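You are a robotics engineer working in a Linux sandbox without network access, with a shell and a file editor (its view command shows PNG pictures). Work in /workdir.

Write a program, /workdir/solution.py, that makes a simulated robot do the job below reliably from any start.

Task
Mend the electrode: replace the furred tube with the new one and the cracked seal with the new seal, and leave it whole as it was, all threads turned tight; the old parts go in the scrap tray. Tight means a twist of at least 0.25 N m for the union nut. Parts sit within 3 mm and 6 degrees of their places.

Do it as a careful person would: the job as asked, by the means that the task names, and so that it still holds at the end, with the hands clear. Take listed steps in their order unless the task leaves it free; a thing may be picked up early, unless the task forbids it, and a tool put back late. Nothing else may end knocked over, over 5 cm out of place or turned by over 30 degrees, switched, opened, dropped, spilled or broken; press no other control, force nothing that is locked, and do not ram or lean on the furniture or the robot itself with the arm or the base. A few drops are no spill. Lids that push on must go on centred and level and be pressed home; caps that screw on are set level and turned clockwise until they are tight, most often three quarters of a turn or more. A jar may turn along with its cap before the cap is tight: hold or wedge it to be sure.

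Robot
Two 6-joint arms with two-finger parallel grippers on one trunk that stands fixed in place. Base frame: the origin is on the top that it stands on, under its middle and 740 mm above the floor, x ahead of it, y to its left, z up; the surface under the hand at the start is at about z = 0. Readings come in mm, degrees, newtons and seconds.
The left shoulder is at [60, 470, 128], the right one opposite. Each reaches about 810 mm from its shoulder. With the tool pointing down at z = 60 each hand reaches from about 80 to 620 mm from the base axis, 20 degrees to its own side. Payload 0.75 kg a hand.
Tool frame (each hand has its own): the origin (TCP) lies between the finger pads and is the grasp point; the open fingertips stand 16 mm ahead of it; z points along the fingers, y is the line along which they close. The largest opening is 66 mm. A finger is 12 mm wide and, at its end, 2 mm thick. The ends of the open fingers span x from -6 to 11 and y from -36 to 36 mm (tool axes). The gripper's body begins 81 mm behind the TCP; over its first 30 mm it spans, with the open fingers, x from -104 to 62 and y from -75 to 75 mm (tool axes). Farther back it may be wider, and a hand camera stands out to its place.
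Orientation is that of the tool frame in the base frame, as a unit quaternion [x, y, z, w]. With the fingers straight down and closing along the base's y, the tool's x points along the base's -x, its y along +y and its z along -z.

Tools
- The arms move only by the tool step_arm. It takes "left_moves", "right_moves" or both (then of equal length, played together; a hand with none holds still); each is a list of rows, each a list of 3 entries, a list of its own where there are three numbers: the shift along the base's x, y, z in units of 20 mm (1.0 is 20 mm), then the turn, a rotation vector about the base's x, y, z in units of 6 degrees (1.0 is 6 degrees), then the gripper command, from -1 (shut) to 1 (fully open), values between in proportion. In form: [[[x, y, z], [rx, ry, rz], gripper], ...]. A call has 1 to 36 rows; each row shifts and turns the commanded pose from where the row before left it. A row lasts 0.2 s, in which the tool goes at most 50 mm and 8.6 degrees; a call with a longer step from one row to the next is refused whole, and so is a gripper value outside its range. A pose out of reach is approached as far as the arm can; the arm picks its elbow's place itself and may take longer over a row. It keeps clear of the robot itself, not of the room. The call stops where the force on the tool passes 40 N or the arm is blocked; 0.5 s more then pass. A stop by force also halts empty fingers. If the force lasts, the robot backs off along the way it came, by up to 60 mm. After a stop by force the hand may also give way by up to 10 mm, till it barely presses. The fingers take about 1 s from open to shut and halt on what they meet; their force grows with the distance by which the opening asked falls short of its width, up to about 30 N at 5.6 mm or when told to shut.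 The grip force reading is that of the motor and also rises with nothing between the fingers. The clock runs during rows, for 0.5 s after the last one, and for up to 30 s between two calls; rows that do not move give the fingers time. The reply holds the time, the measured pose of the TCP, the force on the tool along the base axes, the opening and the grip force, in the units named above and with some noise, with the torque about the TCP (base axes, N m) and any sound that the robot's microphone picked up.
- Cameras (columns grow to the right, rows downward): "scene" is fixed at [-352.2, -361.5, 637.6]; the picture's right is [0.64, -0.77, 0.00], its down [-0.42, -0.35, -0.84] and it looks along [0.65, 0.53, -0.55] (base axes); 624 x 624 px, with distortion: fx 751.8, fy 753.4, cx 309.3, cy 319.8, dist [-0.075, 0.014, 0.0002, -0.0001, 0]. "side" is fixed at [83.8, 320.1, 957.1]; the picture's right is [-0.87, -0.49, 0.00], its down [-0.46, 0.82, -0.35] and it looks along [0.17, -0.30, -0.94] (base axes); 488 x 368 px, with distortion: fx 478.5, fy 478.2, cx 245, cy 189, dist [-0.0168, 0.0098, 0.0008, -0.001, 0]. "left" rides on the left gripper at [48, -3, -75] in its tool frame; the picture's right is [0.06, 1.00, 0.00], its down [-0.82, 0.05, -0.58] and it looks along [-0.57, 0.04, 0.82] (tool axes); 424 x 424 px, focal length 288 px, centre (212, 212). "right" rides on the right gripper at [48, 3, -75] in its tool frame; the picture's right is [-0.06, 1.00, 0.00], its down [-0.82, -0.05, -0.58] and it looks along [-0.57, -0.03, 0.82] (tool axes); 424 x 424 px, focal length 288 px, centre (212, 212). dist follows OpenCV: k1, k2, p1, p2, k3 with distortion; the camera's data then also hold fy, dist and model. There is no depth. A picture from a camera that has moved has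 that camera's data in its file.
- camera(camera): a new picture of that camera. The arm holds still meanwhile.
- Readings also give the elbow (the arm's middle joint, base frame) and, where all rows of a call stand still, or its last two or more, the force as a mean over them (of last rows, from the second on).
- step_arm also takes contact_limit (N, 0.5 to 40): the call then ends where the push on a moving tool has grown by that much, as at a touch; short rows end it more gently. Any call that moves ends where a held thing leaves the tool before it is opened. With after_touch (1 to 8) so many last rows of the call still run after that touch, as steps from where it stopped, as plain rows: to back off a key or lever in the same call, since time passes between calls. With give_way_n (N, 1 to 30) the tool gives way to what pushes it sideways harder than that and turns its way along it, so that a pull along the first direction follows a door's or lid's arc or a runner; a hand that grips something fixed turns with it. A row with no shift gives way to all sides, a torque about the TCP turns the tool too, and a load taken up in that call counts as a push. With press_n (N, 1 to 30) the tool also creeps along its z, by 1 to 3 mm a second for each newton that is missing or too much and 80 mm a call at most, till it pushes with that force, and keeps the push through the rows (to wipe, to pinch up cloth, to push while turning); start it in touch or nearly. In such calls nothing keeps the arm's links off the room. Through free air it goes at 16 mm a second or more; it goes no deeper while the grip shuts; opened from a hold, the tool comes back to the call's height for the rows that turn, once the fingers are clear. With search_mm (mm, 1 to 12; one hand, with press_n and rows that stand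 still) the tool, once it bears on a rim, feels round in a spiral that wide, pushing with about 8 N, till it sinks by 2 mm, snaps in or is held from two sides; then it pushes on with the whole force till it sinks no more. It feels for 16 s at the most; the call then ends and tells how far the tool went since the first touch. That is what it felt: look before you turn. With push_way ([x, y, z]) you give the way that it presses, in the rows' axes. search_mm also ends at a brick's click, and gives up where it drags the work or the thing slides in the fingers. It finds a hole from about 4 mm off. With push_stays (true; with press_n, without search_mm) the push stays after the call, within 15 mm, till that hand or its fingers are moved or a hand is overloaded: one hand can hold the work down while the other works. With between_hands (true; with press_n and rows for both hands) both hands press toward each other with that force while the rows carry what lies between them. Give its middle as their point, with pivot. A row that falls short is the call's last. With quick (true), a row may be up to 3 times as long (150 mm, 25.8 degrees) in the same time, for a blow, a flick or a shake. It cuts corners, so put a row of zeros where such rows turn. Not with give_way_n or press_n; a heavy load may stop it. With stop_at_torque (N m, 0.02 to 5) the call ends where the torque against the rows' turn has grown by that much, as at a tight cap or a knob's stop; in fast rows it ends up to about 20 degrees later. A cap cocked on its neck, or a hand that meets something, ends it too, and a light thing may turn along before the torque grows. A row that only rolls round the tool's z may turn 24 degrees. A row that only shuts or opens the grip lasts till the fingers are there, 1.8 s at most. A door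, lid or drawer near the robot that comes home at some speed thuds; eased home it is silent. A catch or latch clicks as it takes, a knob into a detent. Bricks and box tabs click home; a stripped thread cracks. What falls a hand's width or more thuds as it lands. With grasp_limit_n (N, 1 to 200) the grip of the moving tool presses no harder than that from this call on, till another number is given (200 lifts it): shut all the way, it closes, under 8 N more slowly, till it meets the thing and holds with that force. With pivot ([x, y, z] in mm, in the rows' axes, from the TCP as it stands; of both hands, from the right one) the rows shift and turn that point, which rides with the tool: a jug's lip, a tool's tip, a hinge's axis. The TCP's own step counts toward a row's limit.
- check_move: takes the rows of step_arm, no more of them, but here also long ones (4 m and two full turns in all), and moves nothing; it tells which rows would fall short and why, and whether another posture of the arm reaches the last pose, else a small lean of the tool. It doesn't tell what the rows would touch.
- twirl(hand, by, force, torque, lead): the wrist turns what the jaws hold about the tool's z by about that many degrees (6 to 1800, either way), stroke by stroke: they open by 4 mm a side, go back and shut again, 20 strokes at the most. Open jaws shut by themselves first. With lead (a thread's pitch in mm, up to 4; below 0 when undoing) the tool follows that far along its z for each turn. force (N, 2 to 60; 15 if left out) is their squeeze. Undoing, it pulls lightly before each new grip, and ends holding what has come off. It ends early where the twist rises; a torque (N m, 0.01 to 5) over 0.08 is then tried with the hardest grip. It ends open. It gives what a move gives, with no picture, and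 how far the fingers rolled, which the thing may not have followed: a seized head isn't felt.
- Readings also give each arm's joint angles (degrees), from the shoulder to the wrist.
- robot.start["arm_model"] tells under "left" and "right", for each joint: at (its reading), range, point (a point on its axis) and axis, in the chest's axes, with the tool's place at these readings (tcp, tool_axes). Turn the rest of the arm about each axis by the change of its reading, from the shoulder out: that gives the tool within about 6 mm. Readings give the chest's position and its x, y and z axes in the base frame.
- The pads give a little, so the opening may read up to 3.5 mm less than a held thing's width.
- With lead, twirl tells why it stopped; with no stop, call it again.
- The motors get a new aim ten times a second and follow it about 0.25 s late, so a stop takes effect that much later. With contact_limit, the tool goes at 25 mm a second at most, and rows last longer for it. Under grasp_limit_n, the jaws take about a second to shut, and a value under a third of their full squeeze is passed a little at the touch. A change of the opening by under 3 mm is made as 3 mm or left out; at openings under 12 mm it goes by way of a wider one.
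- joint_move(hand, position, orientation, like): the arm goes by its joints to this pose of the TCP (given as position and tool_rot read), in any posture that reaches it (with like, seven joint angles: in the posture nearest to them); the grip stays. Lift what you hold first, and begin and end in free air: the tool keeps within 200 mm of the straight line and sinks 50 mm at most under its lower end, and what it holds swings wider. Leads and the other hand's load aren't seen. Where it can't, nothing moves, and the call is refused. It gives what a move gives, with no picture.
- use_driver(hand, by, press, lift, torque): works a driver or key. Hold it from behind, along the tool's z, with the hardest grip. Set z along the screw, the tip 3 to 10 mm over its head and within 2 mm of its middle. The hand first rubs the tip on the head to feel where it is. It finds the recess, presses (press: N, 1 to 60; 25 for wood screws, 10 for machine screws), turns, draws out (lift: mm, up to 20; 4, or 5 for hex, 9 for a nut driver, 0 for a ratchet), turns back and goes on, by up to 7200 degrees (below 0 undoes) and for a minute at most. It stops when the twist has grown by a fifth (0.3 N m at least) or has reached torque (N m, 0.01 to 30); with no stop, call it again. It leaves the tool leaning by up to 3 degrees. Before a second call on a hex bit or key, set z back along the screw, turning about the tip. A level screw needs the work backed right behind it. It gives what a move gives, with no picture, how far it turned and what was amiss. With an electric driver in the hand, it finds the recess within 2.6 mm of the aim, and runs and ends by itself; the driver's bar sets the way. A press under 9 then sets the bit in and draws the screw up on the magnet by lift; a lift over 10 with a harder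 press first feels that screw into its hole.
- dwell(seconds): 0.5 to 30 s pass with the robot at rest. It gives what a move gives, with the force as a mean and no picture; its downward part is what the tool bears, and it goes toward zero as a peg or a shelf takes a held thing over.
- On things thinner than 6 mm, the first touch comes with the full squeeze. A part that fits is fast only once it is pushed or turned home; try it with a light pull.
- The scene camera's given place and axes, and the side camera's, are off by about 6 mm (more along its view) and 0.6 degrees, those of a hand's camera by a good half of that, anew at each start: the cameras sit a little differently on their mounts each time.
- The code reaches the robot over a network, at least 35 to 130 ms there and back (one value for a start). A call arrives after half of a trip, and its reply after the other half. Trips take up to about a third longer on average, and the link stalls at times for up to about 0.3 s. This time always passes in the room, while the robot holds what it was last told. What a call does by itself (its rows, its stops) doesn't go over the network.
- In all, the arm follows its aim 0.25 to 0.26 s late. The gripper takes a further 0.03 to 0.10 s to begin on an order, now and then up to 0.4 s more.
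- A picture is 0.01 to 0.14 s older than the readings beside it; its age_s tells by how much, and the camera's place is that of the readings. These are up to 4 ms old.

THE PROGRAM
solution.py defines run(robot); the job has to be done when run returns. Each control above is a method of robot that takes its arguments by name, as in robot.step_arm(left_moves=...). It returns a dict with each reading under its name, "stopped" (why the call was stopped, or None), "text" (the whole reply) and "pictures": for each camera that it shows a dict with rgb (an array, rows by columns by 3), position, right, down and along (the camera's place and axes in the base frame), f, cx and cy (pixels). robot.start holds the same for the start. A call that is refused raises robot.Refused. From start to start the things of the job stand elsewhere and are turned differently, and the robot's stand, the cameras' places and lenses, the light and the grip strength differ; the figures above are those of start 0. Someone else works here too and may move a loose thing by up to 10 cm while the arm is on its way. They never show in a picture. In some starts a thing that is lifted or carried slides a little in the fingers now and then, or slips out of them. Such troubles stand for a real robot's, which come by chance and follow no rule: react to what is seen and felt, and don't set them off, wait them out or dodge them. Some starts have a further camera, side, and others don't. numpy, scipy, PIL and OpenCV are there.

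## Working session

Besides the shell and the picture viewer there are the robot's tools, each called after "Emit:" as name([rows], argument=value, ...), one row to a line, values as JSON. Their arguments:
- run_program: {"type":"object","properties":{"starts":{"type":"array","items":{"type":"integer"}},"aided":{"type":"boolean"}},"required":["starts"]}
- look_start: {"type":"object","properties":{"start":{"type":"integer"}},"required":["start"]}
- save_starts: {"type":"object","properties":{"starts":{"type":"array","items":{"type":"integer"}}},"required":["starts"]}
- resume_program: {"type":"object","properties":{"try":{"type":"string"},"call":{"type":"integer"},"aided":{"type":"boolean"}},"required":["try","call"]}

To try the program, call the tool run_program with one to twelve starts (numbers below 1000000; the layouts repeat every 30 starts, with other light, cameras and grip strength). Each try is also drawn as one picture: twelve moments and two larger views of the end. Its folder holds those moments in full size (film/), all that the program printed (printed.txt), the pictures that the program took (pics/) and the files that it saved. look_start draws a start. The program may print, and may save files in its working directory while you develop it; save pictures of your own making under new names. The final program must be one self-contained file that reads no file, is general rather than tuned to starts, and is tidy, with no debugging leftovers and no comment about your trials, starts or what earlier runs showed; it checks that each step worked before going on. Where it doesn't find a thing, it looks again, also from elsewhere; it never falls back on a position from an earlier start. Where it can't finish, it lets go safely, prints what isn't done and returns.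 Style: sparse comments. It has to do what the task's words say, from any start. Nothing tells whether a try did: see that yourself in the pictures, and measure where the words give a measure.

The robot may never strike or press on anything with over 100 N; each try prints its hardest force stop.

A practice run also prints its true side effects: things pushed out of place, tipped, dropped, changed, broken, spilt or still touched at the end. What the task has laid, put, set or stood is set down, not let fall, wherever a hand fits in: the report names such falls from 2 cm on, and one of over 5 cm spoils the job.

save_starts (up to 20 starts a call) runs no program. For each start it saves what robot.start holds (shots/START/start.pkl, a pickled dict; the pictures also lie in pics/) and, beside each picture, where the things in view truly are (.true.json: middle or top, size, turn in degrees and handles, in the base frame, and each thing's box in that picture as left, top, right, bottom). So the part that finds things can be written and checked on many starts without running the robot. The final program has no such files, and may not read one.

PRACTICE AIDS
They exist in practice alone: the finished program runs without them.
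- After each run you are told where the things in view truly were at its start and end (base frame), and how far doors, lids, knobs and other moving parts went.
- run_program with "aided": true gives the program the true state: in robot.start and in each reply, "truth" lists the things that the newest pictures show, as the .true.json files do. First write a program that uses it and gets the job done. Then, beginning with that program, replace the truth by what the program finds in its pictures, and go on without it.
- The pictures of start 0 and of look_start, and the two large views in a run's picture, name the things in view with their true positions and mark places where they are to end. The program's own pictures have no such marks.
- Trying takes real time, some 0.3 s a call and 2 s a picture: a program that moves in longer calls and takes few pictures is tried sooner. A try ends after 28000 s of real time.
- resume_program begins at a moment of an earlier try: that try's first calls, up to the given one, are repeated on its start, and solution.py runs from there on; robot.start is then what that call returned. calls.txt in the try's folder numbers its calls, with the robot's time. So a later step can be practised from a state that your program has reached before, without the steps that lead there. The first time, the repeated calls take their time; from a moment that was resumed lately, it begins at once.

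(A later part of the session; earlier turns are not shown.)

```bash
cd /workdir; cat src/g_job.py
```

```text
# ---------------------------------------------------------------- the job

# Heights of a part's foot above the table.
HEAD_SEAT, TUBE_SEAT, SEAL_SEAT, PLATE, RAILS, TRAY_FLOOR = 66, 40, 82, 5.8, 14, 4
NUT_TRAVEL, NUT_GRIP, CLEAR, OVER_ELECTRODE = 7, 108, 140, 215
ON_RAILS = np.array([0, -50])
# The twist (N m) aimed at, and the least that will do, with room for the wrist's friction.
FIRM, TIGHT = 0.5, 0.36
TRAY_GRID = np.array(list(itertools.product(range(-46, 47), range(-66, 67), (9.0,))))
TILTS = ((0, 0, 0), (3, 0, 0), (-3, 0, 0), (0, 3, 0), (0, -3, 0))

ELECTRODE_HEAD = Part('head', HEAD, 19.2, 200, 81.5, 13, 2)
UNION_NUT = Part('union nut', NUT, 47.2, 200, 0, 0, 5)
FURRED_TUBE = Part('furred tube', OLD_TUBE, 7.8, 200, 60, 11, 5)
CRACKED_SEAL = Part('cracked seal', OLD_SEAL, 34.3, 8, 4.2, 13, 1.6)
FRESH_TUBE = Part('new tube', NEW_TUBE, 7.8, 200, 58, 11, 5)
FRESH_SEAL = Part('new seal', NEW_SEAL, 34.3, 8, 4.4, 13, 1.5)


class Job:
    def __init__(self, robot):
        self.link = Link(robot)
        self.hands = [Hand(self.link, 'left'), Hand(self.link, 'right')]
        self.holder, self.stand = Site('holder', HOLDER), Site('stand', STAND)
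        self.rest, self.tray = Site('rest', REST), Site('tray', TRAY)
        self.sites = self.holder, self.stand, self.tray, self.rest
        self.active = self.held = self.main = None
        # Where each part was last standing.
        self.places = {ELECTRODE_HEAD: (self.holder, HEAD_SEAT, MIDDLE), FURRED_TUBE: (self.holder, TUBE_SEAT, MIDDLE),
                       CRACKED_SEAL: (self.holder, SEAL_SEAT, MIDDLE), FRESH_TUBE: (self.stand, PLATE, MIDDLE),
                       FRESH_SEAL: (self.stand, RAILS, ON_RAILS)}
        self.rise_of_nut, self.trim, self.mishaps = 0.0, np.zeros(3), 0
        self.error_at_head = None
        # Points of the tray's floor that scrap covers, and the scrap that was let go there but not seen.
        self.litter, self.unseen = np.zeros((0, 3)), []

    def attempt(self, step, tries=4):
        """Runs a step; after a mishap it is run again from the state that is then found."""
        note('=====', step.__name__, self.link.last['clock'])
        for mishaps in range(tries):
            self.mishaps = mishaps
            try:
                if mishaps:
                    self.recover()
                return step()
            except Trouble as trouble:
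                note('RETRY', trouble, seen(self, ''))
                if mishaps == tries - 1:
                    raise

    def recover(self):
        hand = self.active
        if hand:
            hand.send([], still=2)
            if self.held and not self.held.holds():
                site, z, xy = self.places[self.held.part]
                site.put(self.held.part, z, xy, play=4)
                self.held = None
            if not self.held:
                hand.relax()
                hand.set_grip(min(hand.width() + 16, OPEN))
            self.rise()

    # -------- looking

    def park(self, hand, radius=240, swing=35):
        side = np.sign(hand.shoulder[1])
        hand.jump(tool_pose(hand.shoulder * [1, 1, 0] + radius * toward(-swing * side) + 320 * UP, -swing * side))

    def fixed_views(self):
        names = [name for name in self.link.robot.start['pictures'] if name not in ('left', 'right')]
        return [View(self.link.call('camera', camera=name)['pictures'][name]) for name in names]

    def more_views(self):
        free = [hand for hand in self.hands if not (self.held and self.held.hand is hand)]
        for (radius, swing), hand in itertools.product(((240, 35), (330, 50), (280, 75), (400, 80)), free):
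            self.park(hand, radius, swing)
            view = hand.look()
            self.park(hand)
            yield view

    def find(self, site, views):
        best = 0.0, None
        for view in itertools.chain(views, self.more_views()):
            best = max(best, view.search(site.model(), (280, 0), 480), key=lambda b: b[0])
            note('find', site.name, best[0])
            if best[0] > 0.7:
                break
        if best[0] < 0.45:
            raise Trouble(f'the {site.name} was not found')
        site.T, site.errors = best[1], {}

    def find_again(self, site):
        self.rise()
        self.park(self.active)
        self.find(site, self.fixed_views())

    def survey(self):
        self.holder.put(ELECTRODE_HEAD, HEAD_SEAT)
        self.stand.put(FRESH_TUBE, PLATE)
        for hand in self.hands:
            self.park(hand)
            if not hand.calibrate():
                self.park(hand, 280, 75)
                hand.calibrate()
                self.park(hand)
        views = self.fixed_views()
        for site in self.sites:
            self.find(site, views)
        self.stand.put(FRESH_SEAL, RAILS, ON_RAILS, play=10)
        self.main = self.plan(ELECTRODE_HEAD, [self.holder.at(CLEAR), self.rest.at(CLEAR)]).hand
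        grasp = self.head_grasp()
        self.approach(self.rest, lambda: grasp.tool(self.rest.at(31)), 20)

    def occluders(self, view):
        """Finds the held part in the picture, and gives what it hides."""
        if not self.held:
            return []
        self.held.check()
        scrap = self.held.part in (FURRED_TUBE, CRACKED_SEAL)
        through = self.holder.loose.get(FRESH_TUBE, []) if self.held.part is FRESH_SEAL else []
        found = not scrap and self.held.refit(view, placed(through, inv(view.T) @ self.holder.T))
        return hiding(self.held.part.solids, inv(self.held.hand.mount) @ self.held.G, 1 if found else 4)

    def view_from(self, T, point, row=-0.37):
        """The tool's pose T, shifted to a safe height from which its camera has the point above the fingers."""
        camera = T @ self.active.mount
        ray = camera[:3, :3] @ (0, row, 1)
        height = self.headroom() + camera[2, 3] - T[2, 3]
        return pose(point + ray * (height - point[2]) / ray[2] - camera[:3, 3]) @ T

    def first_sight(self, site, attitude):
        """Finds a fixture with the active hand's camera; the first hand to do so places it."""
        hand, middle = self.active, site.middle()
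        for k in range(6):
            self.travel(self.view_from(attitude, middle) @ pose((0, 0, -20 * (k % 3))))
            view = hand.look()
            others, solids, fits = self.occluders(view), site.model(), []
            for place, flip, tilt in itertools.product(view.footprints(solids[0], middle, 110), (0, 180), TILTS):
                W = place @ pose(rv=tilt) @ pose(rv=(0, 0, flip)) @ inv(solids[0].T)
                if not site.errors or W[:3, 0] @ site.T[:3, 0] > 0.85:
                    fits.append(view.fit_solids(inv(view.T) @ W, solids, others, (9, 9, 9, 3, 3, 3), reach=12))
            fits = [f for f in fits if lean(view.T @ f[0]) < 14] or [(inv(view.T) @ site.T, 0, 0)]
            T, share, count = max(fits, key=lambda f: f[1] * f[2])
            seen_at = apply(view.on_level(T, 0), solids[0].T[:3, 3])
            note('first', site.name, share, count, seen_at - middle)
            if share > 0.55 and count > 70 and norm(seen_at - middle) < (30 if share < 0.75 else 50):
                if not site.errors:
                    # The heading that was seen from afar is the better one, but for a half turn.
                    heading = bearing((view.T @ T)[:3, 0])
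                    off = (bearing(site.T[:3, 0]) - heading + 90) % 180 - 90
                    eye, level = view.T[:3, 3] * [1, 1, 0], pose(rv=(0, 0, heading + off * (abs(off) < 15)))
                    site.T = pose(eye - (level @ inv(T))[:3, 3] * [1, 1, 0]) @ level
                hand.correct(view, site.T @ inv(T))
                site.errors[hand] = hand.error
                return
            if share > 0.4:
                middle = seen_at
            elif not site.errors:
                self.find_again(site)
                middle = site.middle()
        raise Trouble(f'the {site.name} is not seen from near by')

    def sight(self, site):
        """Corrects the active hand's pose by the fixture in its picture."""
        hand = self.active
        hand.error = site.errors[hand]
        view = hand.look()
        others, solids = self.occluders(view), site.model()
        if site is self.holder and self.held and self.held.part is ELECTRODE_HEAD:
            # The head hides the holder, but the arm stands as it did when it took the head from there.
            hand.error = self.error_at_head
            note('sight', site.name, 'h', hand.error, self.held.foot() - site.at(0), seen(self))
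            return view

        def fit(W, shift, turn, reach):
            return view.fit_solids(inv(view.T) @ W, solids, others, np.r_[np.ones(3) * shift, [turn] * 3], reach=reach)

        # A mere glimpse of the fixture tells a little of where the hand is, and nothing of how it leans.
        glimpse = len(view.edges(placed(site.solids(), inv(view.T)), others)[0]) < 140
        fits = [fit(site.T, (3, 1, 1), 0.12, 0)] if glimpse else [fit(site.T, 6, 2, reach) for reach in (0, 24)]
        if not glimpse and max(f[1] for f in fits) < 0.6:
            W = view.on_level(fit(site.T, 9, 3, 60)[0], 0)
            fits += [fit(W @ pose(rv=tilt), 9, 3, 12) for tilt in TILTS]
        T, share, count = max(fits, key=lambda f: f[1] * f[2] * (1.1 if f is fits[0] else 1))
        if share > 0.45 and count > 35:
            hand.correct(view, site.T @ inv(T))
            if count > 70:
                site.errors[hand] = hand.error
        elif not glimpse:
            del site.errors[hand]
            raise Trouble(f'lost sight of the {site.name}')
        note('sight', site.name, 'g' if glimpse else len(fits), share, count, hand.error, self.held.foot() - site.at(0) if self.held else '', seen(self))
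        return view

    def spot(self, view, part, guesses, sigma, site, reach=0):
        """The pose of a loose part in a close view."""
        others = site.model(without=ELECTRODE_HEAD if part is UNION_NUT else part)
        others = placed(others[len(site.fixed) if part is FRESH_SEAL else 0:], inv(view.T) @ site.T)
        showing = view.showing(part.solids)
        fits = [showing.fit_solids(T, part.solids, others, sigma, frame=T, reach=reach, step=1.5)
                for T in (inv(view.T) @ guess for guess in guesses)]
        T, share, count = max(fits, key=lambda f: f[1] * f[2])
        W = view.T @ T
        note('spot', part.name, share, count, W[:3, 3] - site.at(0), lean(W), seen(self))
        if share < 0.45 or count < 15:
            raise Trouble(f'the {part.name} is not where it was')
        return standing(W[:3, 3], self.active.outward(W[:3, 3]), W[:3, 2])

    # -------- moving

    def plan(self, part, feet, least=0, hands=None):
        """The hand and the tilt with which a part is best brought to these places, well within reach."""
        def merit(grasp):
            spare = min(grasp.hand.spare_reach(grasp.tool(foot)) for foot in feet)
            return min(spare, 45) + 0.5 * min(spare, 75) - grasp.tilt * (0.5 + grasp.tilt / 40)

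        return max((Grasp(hand, part, tilt) for tilt in range(least, 40) for hand in hands or self.hands), key=merit)

    def clearance(self, hand, T, opening, sites):
        points = hand.bulk(T, opening)
        return min(solid.distance(points) for site in sites for solid in site.solids())

    def use(self, hand):
        if self.active not in (None, hand):
            self.rise()
            self.park(self.active)
        self.active = hand

    def headroom(self):
        """The least height of the tool at which it and its load pass over everything."""
        hang = self.held.G[2, 3] if self.held else 16
        return max(hang, 16) + (OVER_ELECTRODE - 16 if self.places[ELECTRODE_HEAD][0] is self.holder and not self.held else CLEAR)

    def rise(self):
        hand = self.active
        if hand.pose()[2, 3] < self.headroom() - 5:
            hand.glide(raised(hand.pose(), self.headroom() - hand.pose()[2, 3]), speed=14)
        if not hand.command_known:
            hand.jump(hand.pose())

    def travel(self, goal):
        self.rise()
        self.active.glide(raised(goal, max(self.headroom() - goal[2, 3], 0)))
        if goal[2, 3] < self.headroom():
            self.active.glide(goal, speed=14)

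    def approach(self, site, goal_of, back):
        """Brings the tool to where it is drawn back from the goal along its axis, and looks; each new try from elsewhere."""
        hand = self.active
        hand.error = site.errors.get(hand, hand.error)
        hand.bias, hand.friction, self.trim = BIAS, FRICTION, np.zeros(3)
        if not self.held and hand.grip < OPEN:
            self.rise()
            hand.set_grip(OPEN)
        if hand not in site.errors:
            self.first_sight(site, goal_of())
        self.travel(goal_of() @ pose((0, 0, -back - 12 * self.mishaps)))
        return self.sight(site)

    def hover(self, grasp, site, where):
        """Comes down to just over a part that has the pose where, and looks."""
        goal = where @ inv(grasp.G)
        self.active.glide(raised(goal, 40), raised(goal, 12), speed=10)
        return self.sight(site)

    def take(self, grasp, site, where, lift=0):
        hand, part = self.active, grasp.part
        goal = raised(where @ inv(grasp.G), lift)
        hand.grip = part.width + 16
        hand.glide(goal, speed=4)
        for _ in range(4):
            hand.settle(goal, part.pad, across=1.3, height=1.0)
            if norm(hand.miss(goal, part.pad)[:3]) > 4:
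                continue
            hand.relax()
            hand.set_grip(0, min(part.force, 12))
            miss = hand.miss(goal, part.pad)
            note('took', part.name, hand.width(), hand.read('grasp_force'), miss, seen(self))
            if hand.width() > part.width + 2.5:
                goal = raised(goal, 0.7 * part.margin)
            elif abs(miss[2]) < part.margin:
                break
            hand.set_grip(part.width + 16)
        else:
            hand.command_known = False
            raise Trouble(f'the hand does not come to the {part.name}')
        grasp.check()
        if part.force > 12:
            hand.set_grip(0, part.force)
        grasp.G = inv(hand.pose()) @ where
        grasp.G[1, 3] -= apply(grasp.G, (0, 0, part.height))[1]
        self.held = grasp
        site.loose.pop(part, None)

    def bring(self, site, seat, z, back):
        """Carries the held part to over its seat, where it will be looked for if it slips out from now on."""
        grasp = self.held
        self.approach(site, lambda: grasp.tool(site.at(z)), back)
        self.places[grasp.part] = site, seat, MIDDLE

    def lower(self, site, seat, offset=(0, 0, 0)):
        """Lowers the held part step by step along the fixture's axis, until it goes no deeper."""
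        grasp, stalls = self.held, 0
        while stalls < 2:
            z = grasp.foot()[2]
            goal = max(z - 4 - 2 * stalls, seat - 1.5)
            self.active.glide(grasp.tool(site.at(goal) + offset + self.trim), speed=4)
< truncated lines 309-508 >
...  """Looks at the tray from above it, until it is seen to stay where it is."""
        hand, tray = self.active, self.tray
        for _ in range(5):
            middle = tray.at(12)
            self.travel(tool_pose(middle, hand.outward(middle), tilt) @ pose((0, 0, -215)))
            view = hand.look()
            quality, T = view.search(TRAY, middle, 130, self.occluders(view))
            note('tray', quality, T[:3, 3] if quality else '', seen(self, 'tray'))
            if quality < 0.4:
                self.find_again(tray)
                continue
            tray.T = T if T[:3, 0] @ tray.T[:3, 0] > 0 else T @ pose(rv=(0, 0, 180))
            if norm(tray.at(12) - middle) < 20:
                return view
        raise Trouble('lost sight of the tray')

    def tray_tones(self, view):
        """How red the tray's floor looks; nan where it is hidden."""
        places = apply(self.tray.T, TRAY_GRID)
        hidden = cast(self.occluders(view), unit(apply(inv(view.T), places)))[2] >= 0
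        return np.where(hidden, np.nan, view.tones(RED, places[None])[0])

    def into_tray(self, goal):
        """Takes the tool to the goal, and makes sure that the tray is still under it."""
        self.travel(goal)
        tones = self.tray_tones(self.active.look())
        note('stays', (tones < 0.3).sum(), np.isfinite(tones).sum())
        if (tones < 0.3).sum() > len(self.litter) + 0.2 * np.isfinite(tones).sum() + 300:
            raise Trouble('the tray does not stay in its place')
        self.places[self.held.part] = self.tray, TRAY_FLOOR, MIDDLE

    def check_tray(self, part):
        """Looks whether more of the tray's floor is covered than before."""
        self.rise()
        self.active.set_grip(OPEN)
        for tilt in (25, 35, 15):
            tones = self.tray_tones(self.over_tray(tilt))
            litter = TRAY_GRID[tones < 0.55 * np.nanmedian(tones)]
            note('litter', len(litter), len(self.litter), np.nanmedian(tones), np.isnan(tones).mean(), seen(self, 'tray', 'furred', 'cracked'))
            if len(litter) > len(self.litter) + 120:
                self.litter = litter
                return
        self.unseen.append(part.name)

    def fetch_scrap(self, part, lift):
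        holder, z = self.holder, self.places[part][1]
        grasp = self.plan(part, [holder.at(z), self.tray.at(0) * 0.9 + holder.at(0) * 0.1])
        self.use(grasp.hand)
        self.approach(holder, lambda: grasp.tool(holder.at(z)), 55)
        self.hover(grasp, holder, self.upright(holder, z))
        self.take(grasp, holder, self.upright(holder, z))
        grasp.hand.glide(grasp.tool(holder.at(z + lift)), speed=7)

    def tube_path(self, heading, side):
        """Poses of the tool that set the tube's foot on the tray's floor and lay the tube over."""
        grasp, hand = self.held, self.active
        end = apply(self.tray.T, (side, 0, TRAY_FLOOR + 3)) + 42 * toward(heading)

        def tool(angle, tilt, lift):
            pad = end + grasp.part.height * (UP * np.cos(np.radians(angle)) - toward(heading) * np.sin(np.radians(angle)))
            return tool_pose(pad + lift * UP, heading, tilt) @ pose(-grasp.part.pad)

        tilts = range(max(grasp.tilt + 15, 28), 60)
        tilt = next((t for t in tilts if hand.spare_reach(tool(t - grasp.tilt, t, 10)) > 25), 60)
        first = tilt - grasp.tilt
        over = [tool(first, tilt, 70) @ pose((0, 0, -30)), tool(first, tilt, 15)]
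        return over + [tool(angle, tilt, -3) for angle in np.linspace(first, 78, 6)]

    def lay_tube(self):
        hand, tray = self.active, self.tray

        def merit(choice):
            path = self.tube_path(*choice)
            room = self.clearance(hand, path[-1], 20, (self.stand, self.holder, self.rest))
            turn = abs(wrap(choice[0] - hand.outward(tray.at(0))))
            return 3 * min(min(map(hand.ease, path)), 25) + 2 * min(room, 25) - turn / 4 - (turn > 110) * 100

        headings = [bearing(tray.T[:3, 1]) + end + turn for end in (0, 180) for turn in range(-20, 21, 5)]
        path = self.tube_path(*max(itertools.product(headings, (-16, 16)), key=merit))
        self.into_tray(path[0])
        hand.glide(path[1])
        hand.glide(path[2], speed=5)
        hand.glide(*path[3:], speed=5, grasp_limit_n=8)
        note('laid', hand.width(), hand.pose()[:3, 3], path[-1][:3, 3], seen(self, 'furred', 'tray'))
        self.let_go(0)
        hand.glide(hand.pose() @ pose((0, 0, -50)), speed=10)

    def lay_seal(self):
        grasp, hand, litter = self.held, self.active, apply(self.tray.T, self.litter)

        def merit(T):
            """The seal lies clear of the tube, and the hand juts out little beyond the tray."""
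            place = (T @ grasp.G)[:3, 3]
            free = np.percentile(np.linalg.norm(litter - place, axis=1), 2) if len(litter) else 0
            room = self.clearance(hand, T, OPEN, (self.stand,))
            jut = apply(T, BODY)[:, 0].max() / 4 + norm(place - self.tray.at(0)) / 6
            return 2 * min(free, 30) + 2 * min(hand.ease(T), 20) + min(room, 20) - jut

        places = apply(self.tray.T, list(itertools.product(range(-20, 21, 10), range(-36, 37, 12), (TRAY_FLOOR,))))
        goal = max((grasp.tool(p, hand.outward(p) + turn) for p in places for turn in range(-45, 46, 15)), key=merit)
        self.into_tray(raised(goal, 90))
        hand.glide(raised(goal, 45))
        hand.glide(raised(goal, 2), speed=5)
        note('laid', hand.width(), apply(inv(self.tray.T), (goal @ grasp.G)[:3, 3]), bearing(-goal[:3, 0]), hand.outward(goal[:3, 3]), grasp.foot(), seen(self, 'cracked', 'furred', 'tray'))
        self.let_go(0)

    def scrap(self, part, lift, lay):
        if not self.held and self.places[part][0] is self.holder:
            self.fetch_scrap(part, lift)
        if self.held:
            self.over_tray()
            lay()
        self.check_tray(part)

    def scrap_tube(self):
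        self.scrap(FURRED_TUBE, 55, self.lay_tube)

    def scrap_seal(self):
        self.scrap(CRACKED_SEAL, 18, self.lay_seal)

    # -------- the new parts

    def spot_tube(self, view, site, z):
        """The new tube's pose: it is either down in its socket or stands on the rim."""
        W = self.spot(view, FRESH_TUBE, [self.upright(site, z), self.upright(site, z + 19)], (0.7, 0.7, 3, 2, 2, 0.01), site)
        return self.upright(site, z) if W[2, 3] < z + 10 else W

    def fetch_tube(self):
        site, z, _ = self.places[FRESH_TUBE]
        grasp = self.plan(FRESH_TUBE, [self.holder.at(70), site.at(z)])
        self.use(grasp.hand)
        where = self.spot_tube(self.approach(site, lambda: grasp.tool(site.at(z)), 60), site, z)
        self.hover(grasp, site, where)
        self.take(grasp, site, where)
        grasp.hand.glide(raised(grasp.hand.pose(), 30), speed=6)

    def fit_tube(self):
        if not self.held:
            self.fetch_tube()
        hand, holder = self.active, self.holder
        self.bring(holder, TUBE_SEAT, 92, 14)
        self.line_up(holder, 93, across=1.5)
        self.insert(holder, 70, TUBE_SEAT, 4, feel_from=1)
        self.leave(play=2)
        hand.glide(raised(hand.pose(), 50), speed=10)
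        if self.spot_tube(self.sight(holder), holder, TUBE_SEAT)[2, 3] > TUBE_SEAT + 1:
            raise Trouble('the new tube is not down in its seat')

    def resting(self, view, W, site):
        """A ring's pose W, slid along the line of sight until the ring lies on what is under it."""
        rim = np.array([15 * toward(a) for a in range(0, 360, 10)])
        ray, flat = W[:3, 3] - view.T[:3, 3], view.on_level(inv(view.T) @ W, 0)
        if lean(W) < 12 and min(solid.distance(apply(flat, rim)) for solid in placed(site.fixed, site.T)) > 1:
            return flat
        for z in np.arange(22, -1, -0.25):
            T = pose(ray * (z - W[2, 3]) / ray[2]) @ W
            if headway(placed(site.fixed, site.T), apply(T, rim)) <= 0:
                break
        return T

    def spot_seal(self, view, site, guess):
        if guess[2, 3] > SEAL_SEAT - 1:
            return self.spot(view, FRESH_SEAL, [guess], (4, 4, 1.5, 8, 8, 0.01), site, 30)
        guess = pose(view.ring(NEW_SEAL, guess[:3, 3], 80)[1] - guess[:3, 3]) @ guess
        for sigma, reach in (((8, 8, 4, 8, 8, 0.01), 16), ((2, 2, 0.1, 8, 8, 0.01), 0)):
            guess = self.resting(view, self.spot(view, FRESH_SEAL, [guess], sigma, site, reach), site)
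        note('rests', guess[:3, 3] - site.at(0), lean(guess))
        return guess

    def hunt_seal(self):
        """Looks for the new seal all over the table, and notes where it lies from the nearest fixture."""
        self.stand_back()
        for view in itertools.chain(self.fixed_views(), self.more_views()):
            quality, place = view.ring(NEW_SEAL, self.holder.at(0), 400)
            note('hunt', quality, place, seen(self, 'new seal'))
            if quality > 0.4:
                break
        else:
            return
        site = min((self.holder, self.stand, self.rest), key=lambda site: norm(site.middle() - place))
        in_line = norm(np.cross(unit(place - view.T[:3, 3]), place - self.holder.at(SEAL_SEAT))) < 45
        if in_line and self.places[FRESH_SEAL][1] != SEAL_SEAT:
            self.places[FRESH_SEAL] = self.holder, SEAL_SEAT, MIDDLE
        else:
            self.places[FRESH_SEAL] = site, 0, apply(inv(site.T), place)[:2]
        for site in self.sites:
            site.loose.pop(FRESH_SEAL, None)

    def ring_grip(self, grasp, where):
        """The ring's pose, turned about its axis so that the fingers have room, and how much higher they must stay."""
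        hand, foot = grasp.hand, where[:3, 3]
        solids = [solid for site in self.sites for solid in placed(site.model(without=FRESH_SEAL), site.T)]
        tall = [solid for solid in solids if not solid.low()]

        def merit(choice):
            T = raised(grasp.tool(foot, hand.outward(foot) + choice[0], where[:3, 2]), choice[1])
            points = np.vstack([hand.bulk(T, grasp.part.width + more) for more in (0, 3, 6, 10, 16)])
            room = min(headway(solids, points) + 2, *(solid.distance(points) for solid in tall))
            return 10 * min(room, 3) + min(hand.spare_reach(T), 50) - abs(choice[0]) / 6 - 6 * choice[1]

        turn, lift = max(itertools.product(range(-90, 91, 15), (0, 1, 2)), key=merit)
        note('heading', turn, lift, merit((turn, lift)), grasp.tilt)
        return standing(foot, hand.outward(foot) + turn, where[:3, 2]), lift

    def seal_grasp(self):
        site, z, xy = self.places[FRESH_SEAL]
        return self.plan(FRESH_SEAL, [self.holder.at(86), site.at(z, xy)], 0, [self.active] if z == SEAL_SEAT else None)

    def fetch_seal(self):
        (site, z, xy), grasp = self.places[FRESH_SEAL], self.seal_grasp()
        self.use(grasp.hand)
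        back = {SEAL_SEAT: 50, RAILS: 80}.get(z, CLEAR)
        view = self.approach(site, lambda: grasp.tool(site.at(z, xy - 25 * unit(xy))), back)
        try:
            where, lift = self.spot_seal(view, site, self.upright(site, z, xy)), 0
        except Trouble:
            self.hunt_seal()
            raise
        if z != SEAL_SEAT:
            where, lift = self.ring_grip(grasp, where)
        if back == CLEAR:
            grasp.hand.glide(raised(where @ inv(grasp.G), CLEAR))
        guesses = [raised(where, more) for more in (0, 4, 8, -4)]
        close = self.spot(self.hover(grasp, site, where), FRESH_SEAL, guesses, (4, 4, 1.2, 2, 2, 0.01), site, 40)
        note('close', close[:3, 3] - where[:3, 3])
        self.take(grasp, site, pose(close[:3, 3] - where[:3, 3]) @ where, lift)
        grasp.hand.glide(raised(grasp.hand.pose(), 20), speed=6)

    def seal_off_seat(self):
        """Looks at the seal on the holder: a measure of its shift, lean and height, and the side where it hangs over."""
        hand, holder = self.active, self.holder
        hand.glide(raised(hand.pose(), 10), speed=5)
        hand.grip = OPEN
        hand.glide(self.seal_grasp().tool(holder.at(SEAL_SEAT + 25)), speed=6)
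        W = self.spot_seal(self.sight(holder), holder, self.upright(holder, SEAL_SEAT))
        off = (W[:3, 3] - holder.at(0))[:2]
        return norm(off) / 1.3 + lean(W) / 6 + (W[2, 3] - SEAL_SEAT - 0.5) / 2.5, off + 12 * W[:2, 2]

    def nudge_seal(self, off):
        """Pushes the seal's overhanging side in with one finger, until the seal drops round the collar."""
        grasp, hand, holder = self.seal_grasp(), self.active, self.holder
        outward = hand.outward(holder.at(0))
        T = grasp.tool(holder.at(SEAL_SEAT + 0.6), outward + np.clip((bearing(off) - outward) % 180 - 90, -50, 50))
        side = np.sign(T[:2, 1] @ off)
        hand.grip = grasp.part.width + 16
        hand.glide(raised(T, 12), T, speed=5)
        hand.settle(T, grasp.part.pad, across=1.3, height=1.0)
        hand.glide(T @ pose((0, -10.5 * side, 0)), speed=2)
        note('pushed', (bearing(off) - outward) % 180 - 90, hand.miss(T @ pose((0, -10.5 * side, 0)), grasp.part.pad), np.array(hand.read('ft_force')))
        hand.glide(T, speed=5)

    def fit_seal(self):
        if not self.held:
            self.fetch_seal()
        holder = self.holder
        self.bring(holder, SEAL_SEAT, 132, 14)
        self.line_up(holder, 133, across=2)
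        self.line_up(holder, 88)
        self.lower(holder, SEAL_SEAT)
        self.leave(play=2, opening=0)
        for allowed in (1.4, 1.8, 2.0, 2.1):
            amiss, side = self.seal_off_seat()
            note('amiss', amiss, seen(self, 'new seal'))
            if amiss < allowed:
                return
            if amiss > 7 or allowed > 2:
                raise Trouble('the new seal is not in its seat')
            self.nudge_seal(side)

    # -------- the end

    def stand_back(self):
        self.rise()
        self.park(self.active)

    def set_down(self):
        """Sets what is held on a free part of the table or, failing that, straight down."""
        grasp, hand = self.held, self.active
        solids = [solid for site in self.sites for solid in site.solids()]

        def merit(place):
            T = grasp.tool(place)
            points = np.vstack([hand.bulk(T, OPEN), place])
            return 2 * min(min(solid.distance(points) for solid in solids), 40) + min(hand.ease(T), 40)

        place = max((self.holder.at(0) + r * toward(a) for r in (110, 150) for a in range(0, 360, 20)), key=merit)
        with contextlib.suppress(Trouble):
            self.travel(grasp.tool(place + CLEAR * UP))
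        with contextlib.suppress(Trouble):
            hand.glide(raised(hand.pose(), -grasp.foot()[2]), speed=4, contact_limit=25)
        self.let_go()

    def give_up(self):
        with contextlib.suppress(Trouble):
            self.recover()
        with contextlib.suppress(Trouble):
            if self.held:
                self.set_down()
        with contextlib.suppress(Trouble):
            if self.active:
                self.stand_back()
```

```bash
cd /workdir; sed -n 305,512p src/g_job.py
```

```text
        while stalls < 2:
            z = grasp.foot()[2]
            goal = max(z - 4 - 2 * stalls, seat - 1.5)
            self.active.glide(grasp.tool(site.at(goal) + offset + self.trim), speed=4)
            note('lower', grasp.foot() - site.at(0), lean(grasp.pose()), np.array(self.active.read('ft_force')), seen(self))
            if grasp.foot()[2] < seat + 0.8:
                break
            stalls = stalls + 1 if grasp.foot()[2] > z - 0.7 else 0
            self.trim = np.clip(self.trim + (site.at(0) + offset - grasp.foot()) * [0.7, 0.7, 0], -3.5, 3.5)
        return grasp.foot()[2]

    def line_up(self, site, z, offset=(0, 0, 0), across=0.7):
        grasp, hand = self.held, self.active
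        hand.glide(grasp.tool(site.at(z + (4 if grasp.part is ELECTRODE_HEAD else 1)) + offset), speed=6)
        self.sight(site)
        for _ in range(3):
            hand.settle(grasp.tool(site.at(z) + offset), grasp.G[:3, 3], across=across, height=2)
            self.sight(site)
            if norm((grasp.foot() - site.at(z) - offset)[:2]) < across + 0.5 and lean(grasp.pose()) < 2.5:
                break

    def insert(self, site, entry, seat, slack, feel_from=0):
        """Lines the held part up with its foot at the entry's height, and lowers it to its seat.

        Where it bears on a rim, it feels round for the hole, from the given try on.
        """
        grasp, hand = self.held, self.active
        for k in range(4):
            offset = toward(hand.outward(site.at(0)) + 180 * k) * 1.5 * (k > 1)
            self.line_up(site, entry, offset)
            if self.lower(site, seat, offset) > seat + slack and k >= feel_from:
                hand.send([], still=3, press_n=5, search_mm=4, push_way=[0, 0, -1])
                note('SEARCH', grasp.foot() - site.at(0), extra(self.link.last), seen(self))
                self.trim = np.zeros(3)
            if grasp.foot()[2] < seat + slack:
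                return
            note('AGAIN')
        raise Trouble(f'the {grasp.part.name} does not go into the {site.name}')

    def let_go(self, opening=OPEN):
        self.held.check()
        self.active.relax()
        self.active.set_grip(self.held.part.width + 8, 200)
        self.held = None
        if opening > self.active.grip:
            self.active.set_grip(opening)

    def leave(self, play, opening=OPEN):
        part = self.held.part
        site, z, _ = self.places[part]
        self.let_go(opening)
        site.put(part, z, play=play)

    def upright(self, site, z, xy=MIDDLE):
        return standing(site.at(z, xy), self.active.outward(site.at(z, xy)))

    # -------- the union nut

    def onto_nut(self):
        self.use(self.main)
        hand, holder = self.main, self.holder

        def at(z):
            return tool_pose(holder.at(z), hand.outward(holder.at(z)))

        self.approach(holder, lambda: at(NUT_GRIP), OVER_ELECTRODE - NUT_GRIP)
        hand.glide(at(OVER_ELECTRODE - 20), at(135), speed=12)
        self.sight(holder)
        hand.glide(at(NUT_GRIP + 3), speed=6)
        hand.settle(at(NUT_GRIP), across=1.5, height=2)
        hand.relax()

    def holds_nut(self):
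        return abs(self.main.width() - UNION_NUT.width) < 2

    def grip_nut(self, twist):
        """Turns the open hand to this angle, and grips the nut with the middle of the pads."""
        hand, pads = self.main, np.array([2.5, 0, 0])
        hand.roll(twist)
        goal = tool_pose(self.holder.at(NUT_GRIP), bearing(-hand.pose()[:3, 0])) @ pose(-pads)
        hand.settle(goal, pads, across=1.1, height=2, tries=5)
        hand.relax()
        hand.set_grip(0)
        if not self.holds_nut():
            raise Trouble('the union nut is not in the fingers')

    def place_nut(self, rise):
        self.rise_of_nut = rise
        shank = HEAD_SEAT + (rise if rise > NUT_TRAVEL + 2 else 0)
        self.holder.loose[ELECTRODE_HEAD] = placed(NUT, pose((0, 0, HEAD_SEAT + rise))) + placed(SHANK, pose((0, 0, shank)))

    def look_at_nut(self, expected, rises=(0, 2.5, 5, 7, 10, 14, 19)):
        """How far the nut stands above its tight place; the hand starts over it."""
        hand, holder = self.main, self.holder
        hand.roll(0)
        hand.glide(tool_pose(holder.at(max(140, hand.pose()[2, 3])), hand.outward(holder.at(0)), 12), speed=10)
        self.place_nut(expected)
        guesses = [self.upright(holder, HEAD_SEAT + rise) for rise in rises]
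        W = self.spot(self.sight(holder), UNION_NUT, guesses, (0.3, 0.3, 4, 0.3, 0.3, 0.01), holder)
        self.place_nut(W[2, 3] - HEAD_SEAT)
        note('nut', self.rise_of_nut, seen(self, 'nut'))
        return self.rise_of_nut

    def undo_nut(self):
        hand = self.main
        self.onto_nut()
        for _ in range(int((NUT_TRAVEL - self.rise_of_nut) / 1.7) + 1):
            self.grip_nut(-160)
            hand.roll(160)
            hand.set_grip(OPEN)
        if self.look_at_nut(NUT_TRAVEL) < NUT_TRAVEL - 0.9:
            raise Trouble('the union nut is still on its thread')

    def nip(self):
        """Turns the nut on in small steps; gives the highest twist that was read, as a mean over two steps."""
        hand, twists, best = self.main, [0.0], 0.0
        while len(twists) < 8 and best < FIRM and hand.twist() > -165:
            hand.roll(hand.twist() - 5)
            note('nip', hand.twist(), hand.width(), np.array(hand.read('torque')), seen(self, 'nut'))
            if not self.holds_nut():
                break
            twists.append(hand.read('torque')[2])
            best = max(best, np.mean(twists[-2:]))
        return best

    def tighten_nut(self):
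        hand = self.main
        self.onto_nut()
        for stroke in range(8):
            self.grip_nut(160)
            stopped = hand.roll(-140, 22 if self.rise_of_nut - 1.7 * stroke > 3 else 12, stop_at_torque=0.25)
            note('stroke', stopped, hand.twist(), hand.width(), np.array(hand.read('torque')), apply(inv(hand.pose()), self.holder.at(NUT_GRIP)), seen(self, 'nut'))
            tight = stopped and self.nip() >= TIGHT
            hand.relax()
            hand.set_grip(OPEN)
            if tight:
                break
        home = self.look_at_nut(0) < 1
        if tight and not home:
            self.undo_nut()
        if not (tight and home):
            raise Trouble('the union nut does not go home')

    # -------- the head

    def head_grasp(self):
        self.use(self.main)
        return self.plan(ELECTRODE_HEAD, [self.holder.at(131)], 12, [self.main])

    def spot_head(self, view):
        guesses = [self.upright(self.rest, PLATE + more) for more in (0, 6, 19.5)]
        return self.spot(view, ELECTRODE_HEAD, guesses, (1.5, 1.5, 2, 2, 2, 0.01), self.rest)

    def fetch_head(self):
        grasp, hand, (site, z, _) = self.head_grasp(), self.main, self.places[ELECTRODE_HEAD]
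        if site is self.holder:
            self.approach(site, lambda: grasp.tool(site.at(z)), 25)
            rise = self.look_at_nut(NUT_TRAVEL)
            where = self.upright(site, z + (rise if rise > NUT_TRAVEL + 2 else 0))
        else:
            where = self.spot_head(self.approach(site, lambda: grasp.tool(site.at(z)), 45))
        self.hover(grasp, site, where)
        self.take(grasp, site, where)
        if site is self.holder:
            self.error_at_head = hand.error
        hand.glide(grasp.tool(site.at(z + 25)), speed=5)
        hand.glide(grasp.tool(site.at(CLEAR)), speed=10)

    def press_tip(self):
        if self.link.heard('pop'):
            self.main.send([], still=4, press_n=12, push_way=[0, 0, -1])

    def park_head(self):
        hand, holder, rest = self.main, self.holder, self.rest
        if not self.held:
            self.fetch_head()
        holder.put(FURRED_TUBE, TUBE_SEAT, play=2)
        holder.put(CRACKED_SEAL, SEAL_SEAT)
        self.bring(rest, PLATE, 31, 30)
        self.insert(rest, 31, PLATE, 3)
        self.press_tip()
        self.leave(play=3)
        hand.glide(hand.pose() @ pose((0, 0, -45)), speed=12)
        W = self.spot_head(self.sight(rest))
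        if W[2, 3] > PLATE + 4 or lean(W) > 6:
            raise Trouble('the head does not stand in its rest')

    def return_head(self):
        holder = self.holder
        if not self.held:
            self.fetch_head()
        self.bring(holder, HEAD_SEAT, 131, 14)
        self.insert(holder, 130, 94, 6, feel_from=3)
        self.insert(holder, 91, HEAD_SEAT, 2.5)
        self.press_tip()
        holder.loose = {}
        self.leave(play=0)
        if self.look_at_nut(NUT_TRAVEL) > NUT_TRAVEL + 2:
            raise Trouble('the head is not down in the holder')

    # -------- the old parts

    def over_tray(self, tilt=25):
        """Looks at the tray from above it, until it is seen to stay where it is."""
        hand, tray = self.active, self.tray
        for _ in range(5):
            middle = tray.at(12)
            self.travel(tool_pose(middle, hand.outward(middle), tilt) @ pose((0, 0, -215)))
```

```bash
cd /workdir; cat dev/e15.py; cat src/h_run.py; cat runs/034_start161/calls.txt | sed -n 200,225p | cut -c1-400; cat dev/tr.py
```

```text
_bring=Job.bring
def bring(self,site,seat,z,back):
    _bring(self,site,seat,z,back)
    k=int(abs(self.link.robot.start['left_position'][0])*10)%3
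    if self.held.part is (ELECTRODE_HEAD,FRESH_TUBE,FRESH_SEAL)[k]: raise Trouble('test')
Job.bring=bring
run=wrapped(run)


def run(robot):
    job = Job(robot)
    steps = [(job.survey, 'finding the things'),
             (job.undo_nut, 'undoing the union nut'),
             (job.park_head, 'standing the head in its rest'),
             (job.scrap_tube, 'laying the furred tube in the tray'),
             (job.scrap_seal, 'laying the cracked seal in the tray'),
             (job.fit_tube, 'fitting the new tube'),
             (job.fit_seal, 'fitting the new seal'),
             (job.return_head, 'putting the head back'),
             (job.tighten_nut, 'tightening the union nut'),
             (job.stand_back, 'taking the hands clear')]
    for done, (step, _) in enumerate(steps):
        try:
            job.attempt(step)
        except Trouble as trouble:
            job.give_up()
            print(f'Stopped: {trouble}. Not done:', ', '.join(name for _, name in steps[done:]) + '.')
            return
    print('The electrode is mended.', *(f'The {name} was let go in the tray, but not seen there.' for name in job.unseen))
200 269.0 s step_arm
201 269.9 s step_arm
202 270.9 s step_arm
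203 272.5 s step_arm
204 272.6 s camera
205 273.9 s step_arm
206 274.6 s step_arm
207 274.7 s camera
208 276.0 s step_arm
209 277.0 s step_arm
210 277.9 s step_arm
211 278.9 s step_arm
212 279.9 s step_arm
213 280.9 s step_arm
214 281.9 s step_arm
215 282.9 s step_arm
216 299.7 s step_arm
217 300.4 s step_arm
218 306.4 s step_arm
219 312.4 s step_arm
220 314.2 s step_arm
221 314.3 s camera
222 316.2 s step_arm
223 317.1 s step_arm
224 323.1 s step_arm
225 324.2 s step_arm
from lib import *
np.set_printoptions(precision=1,suppress=True,linewidth=250)
run,name,a,b=sys.argv[1],sys.argv[2],int(sys.argv[3]),int(sys.argv[4])
log=load(run)
class RB: start=log[0][2]
link=Link(RB); L=Hand(link,name); cmd=L.reading()
for i,(n,kw,r) in enumerate(log[1:b+1],1):
    if 'left_position' in r: link.last=r
    for row in kw.get(name+'_moves',[]): cmd=moved(cmd,np.r_[np.array(row[0])*20,np.array(row[1])*6])
    if n=='joint_move' and kw['hand']==name: cmd=pose(kw['position'],Rot.from_quat(kw['orientation']).as_rotvec(degrees=True))
    if r.get('stopped') or 'out of reach' in r['text']: cmd=L.reading()
    if i>=a:
        q=L.joints(L.reading())
        if n=='camera': print(i,'camera',kw['camera'])
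        else: print(i,len(kw.get(name+'_moves',[])),L.reading()[:3,3],'q',q,'e',np.array2string(L.joints(cmd)-q,precision=2),'F',np.array(L.read('ft_force')),L.width(),L.read('grasp_force'),[(t['name'][-5:],t['centre'],t['tilt']) for t in r.get('truth',[]) if 'centre' in t and any(k in t['name'] for k in sys.argv[5:])],r.get('stopped') or '',[l for l in extra(r) if 'stops so far' not in l] or '')
```

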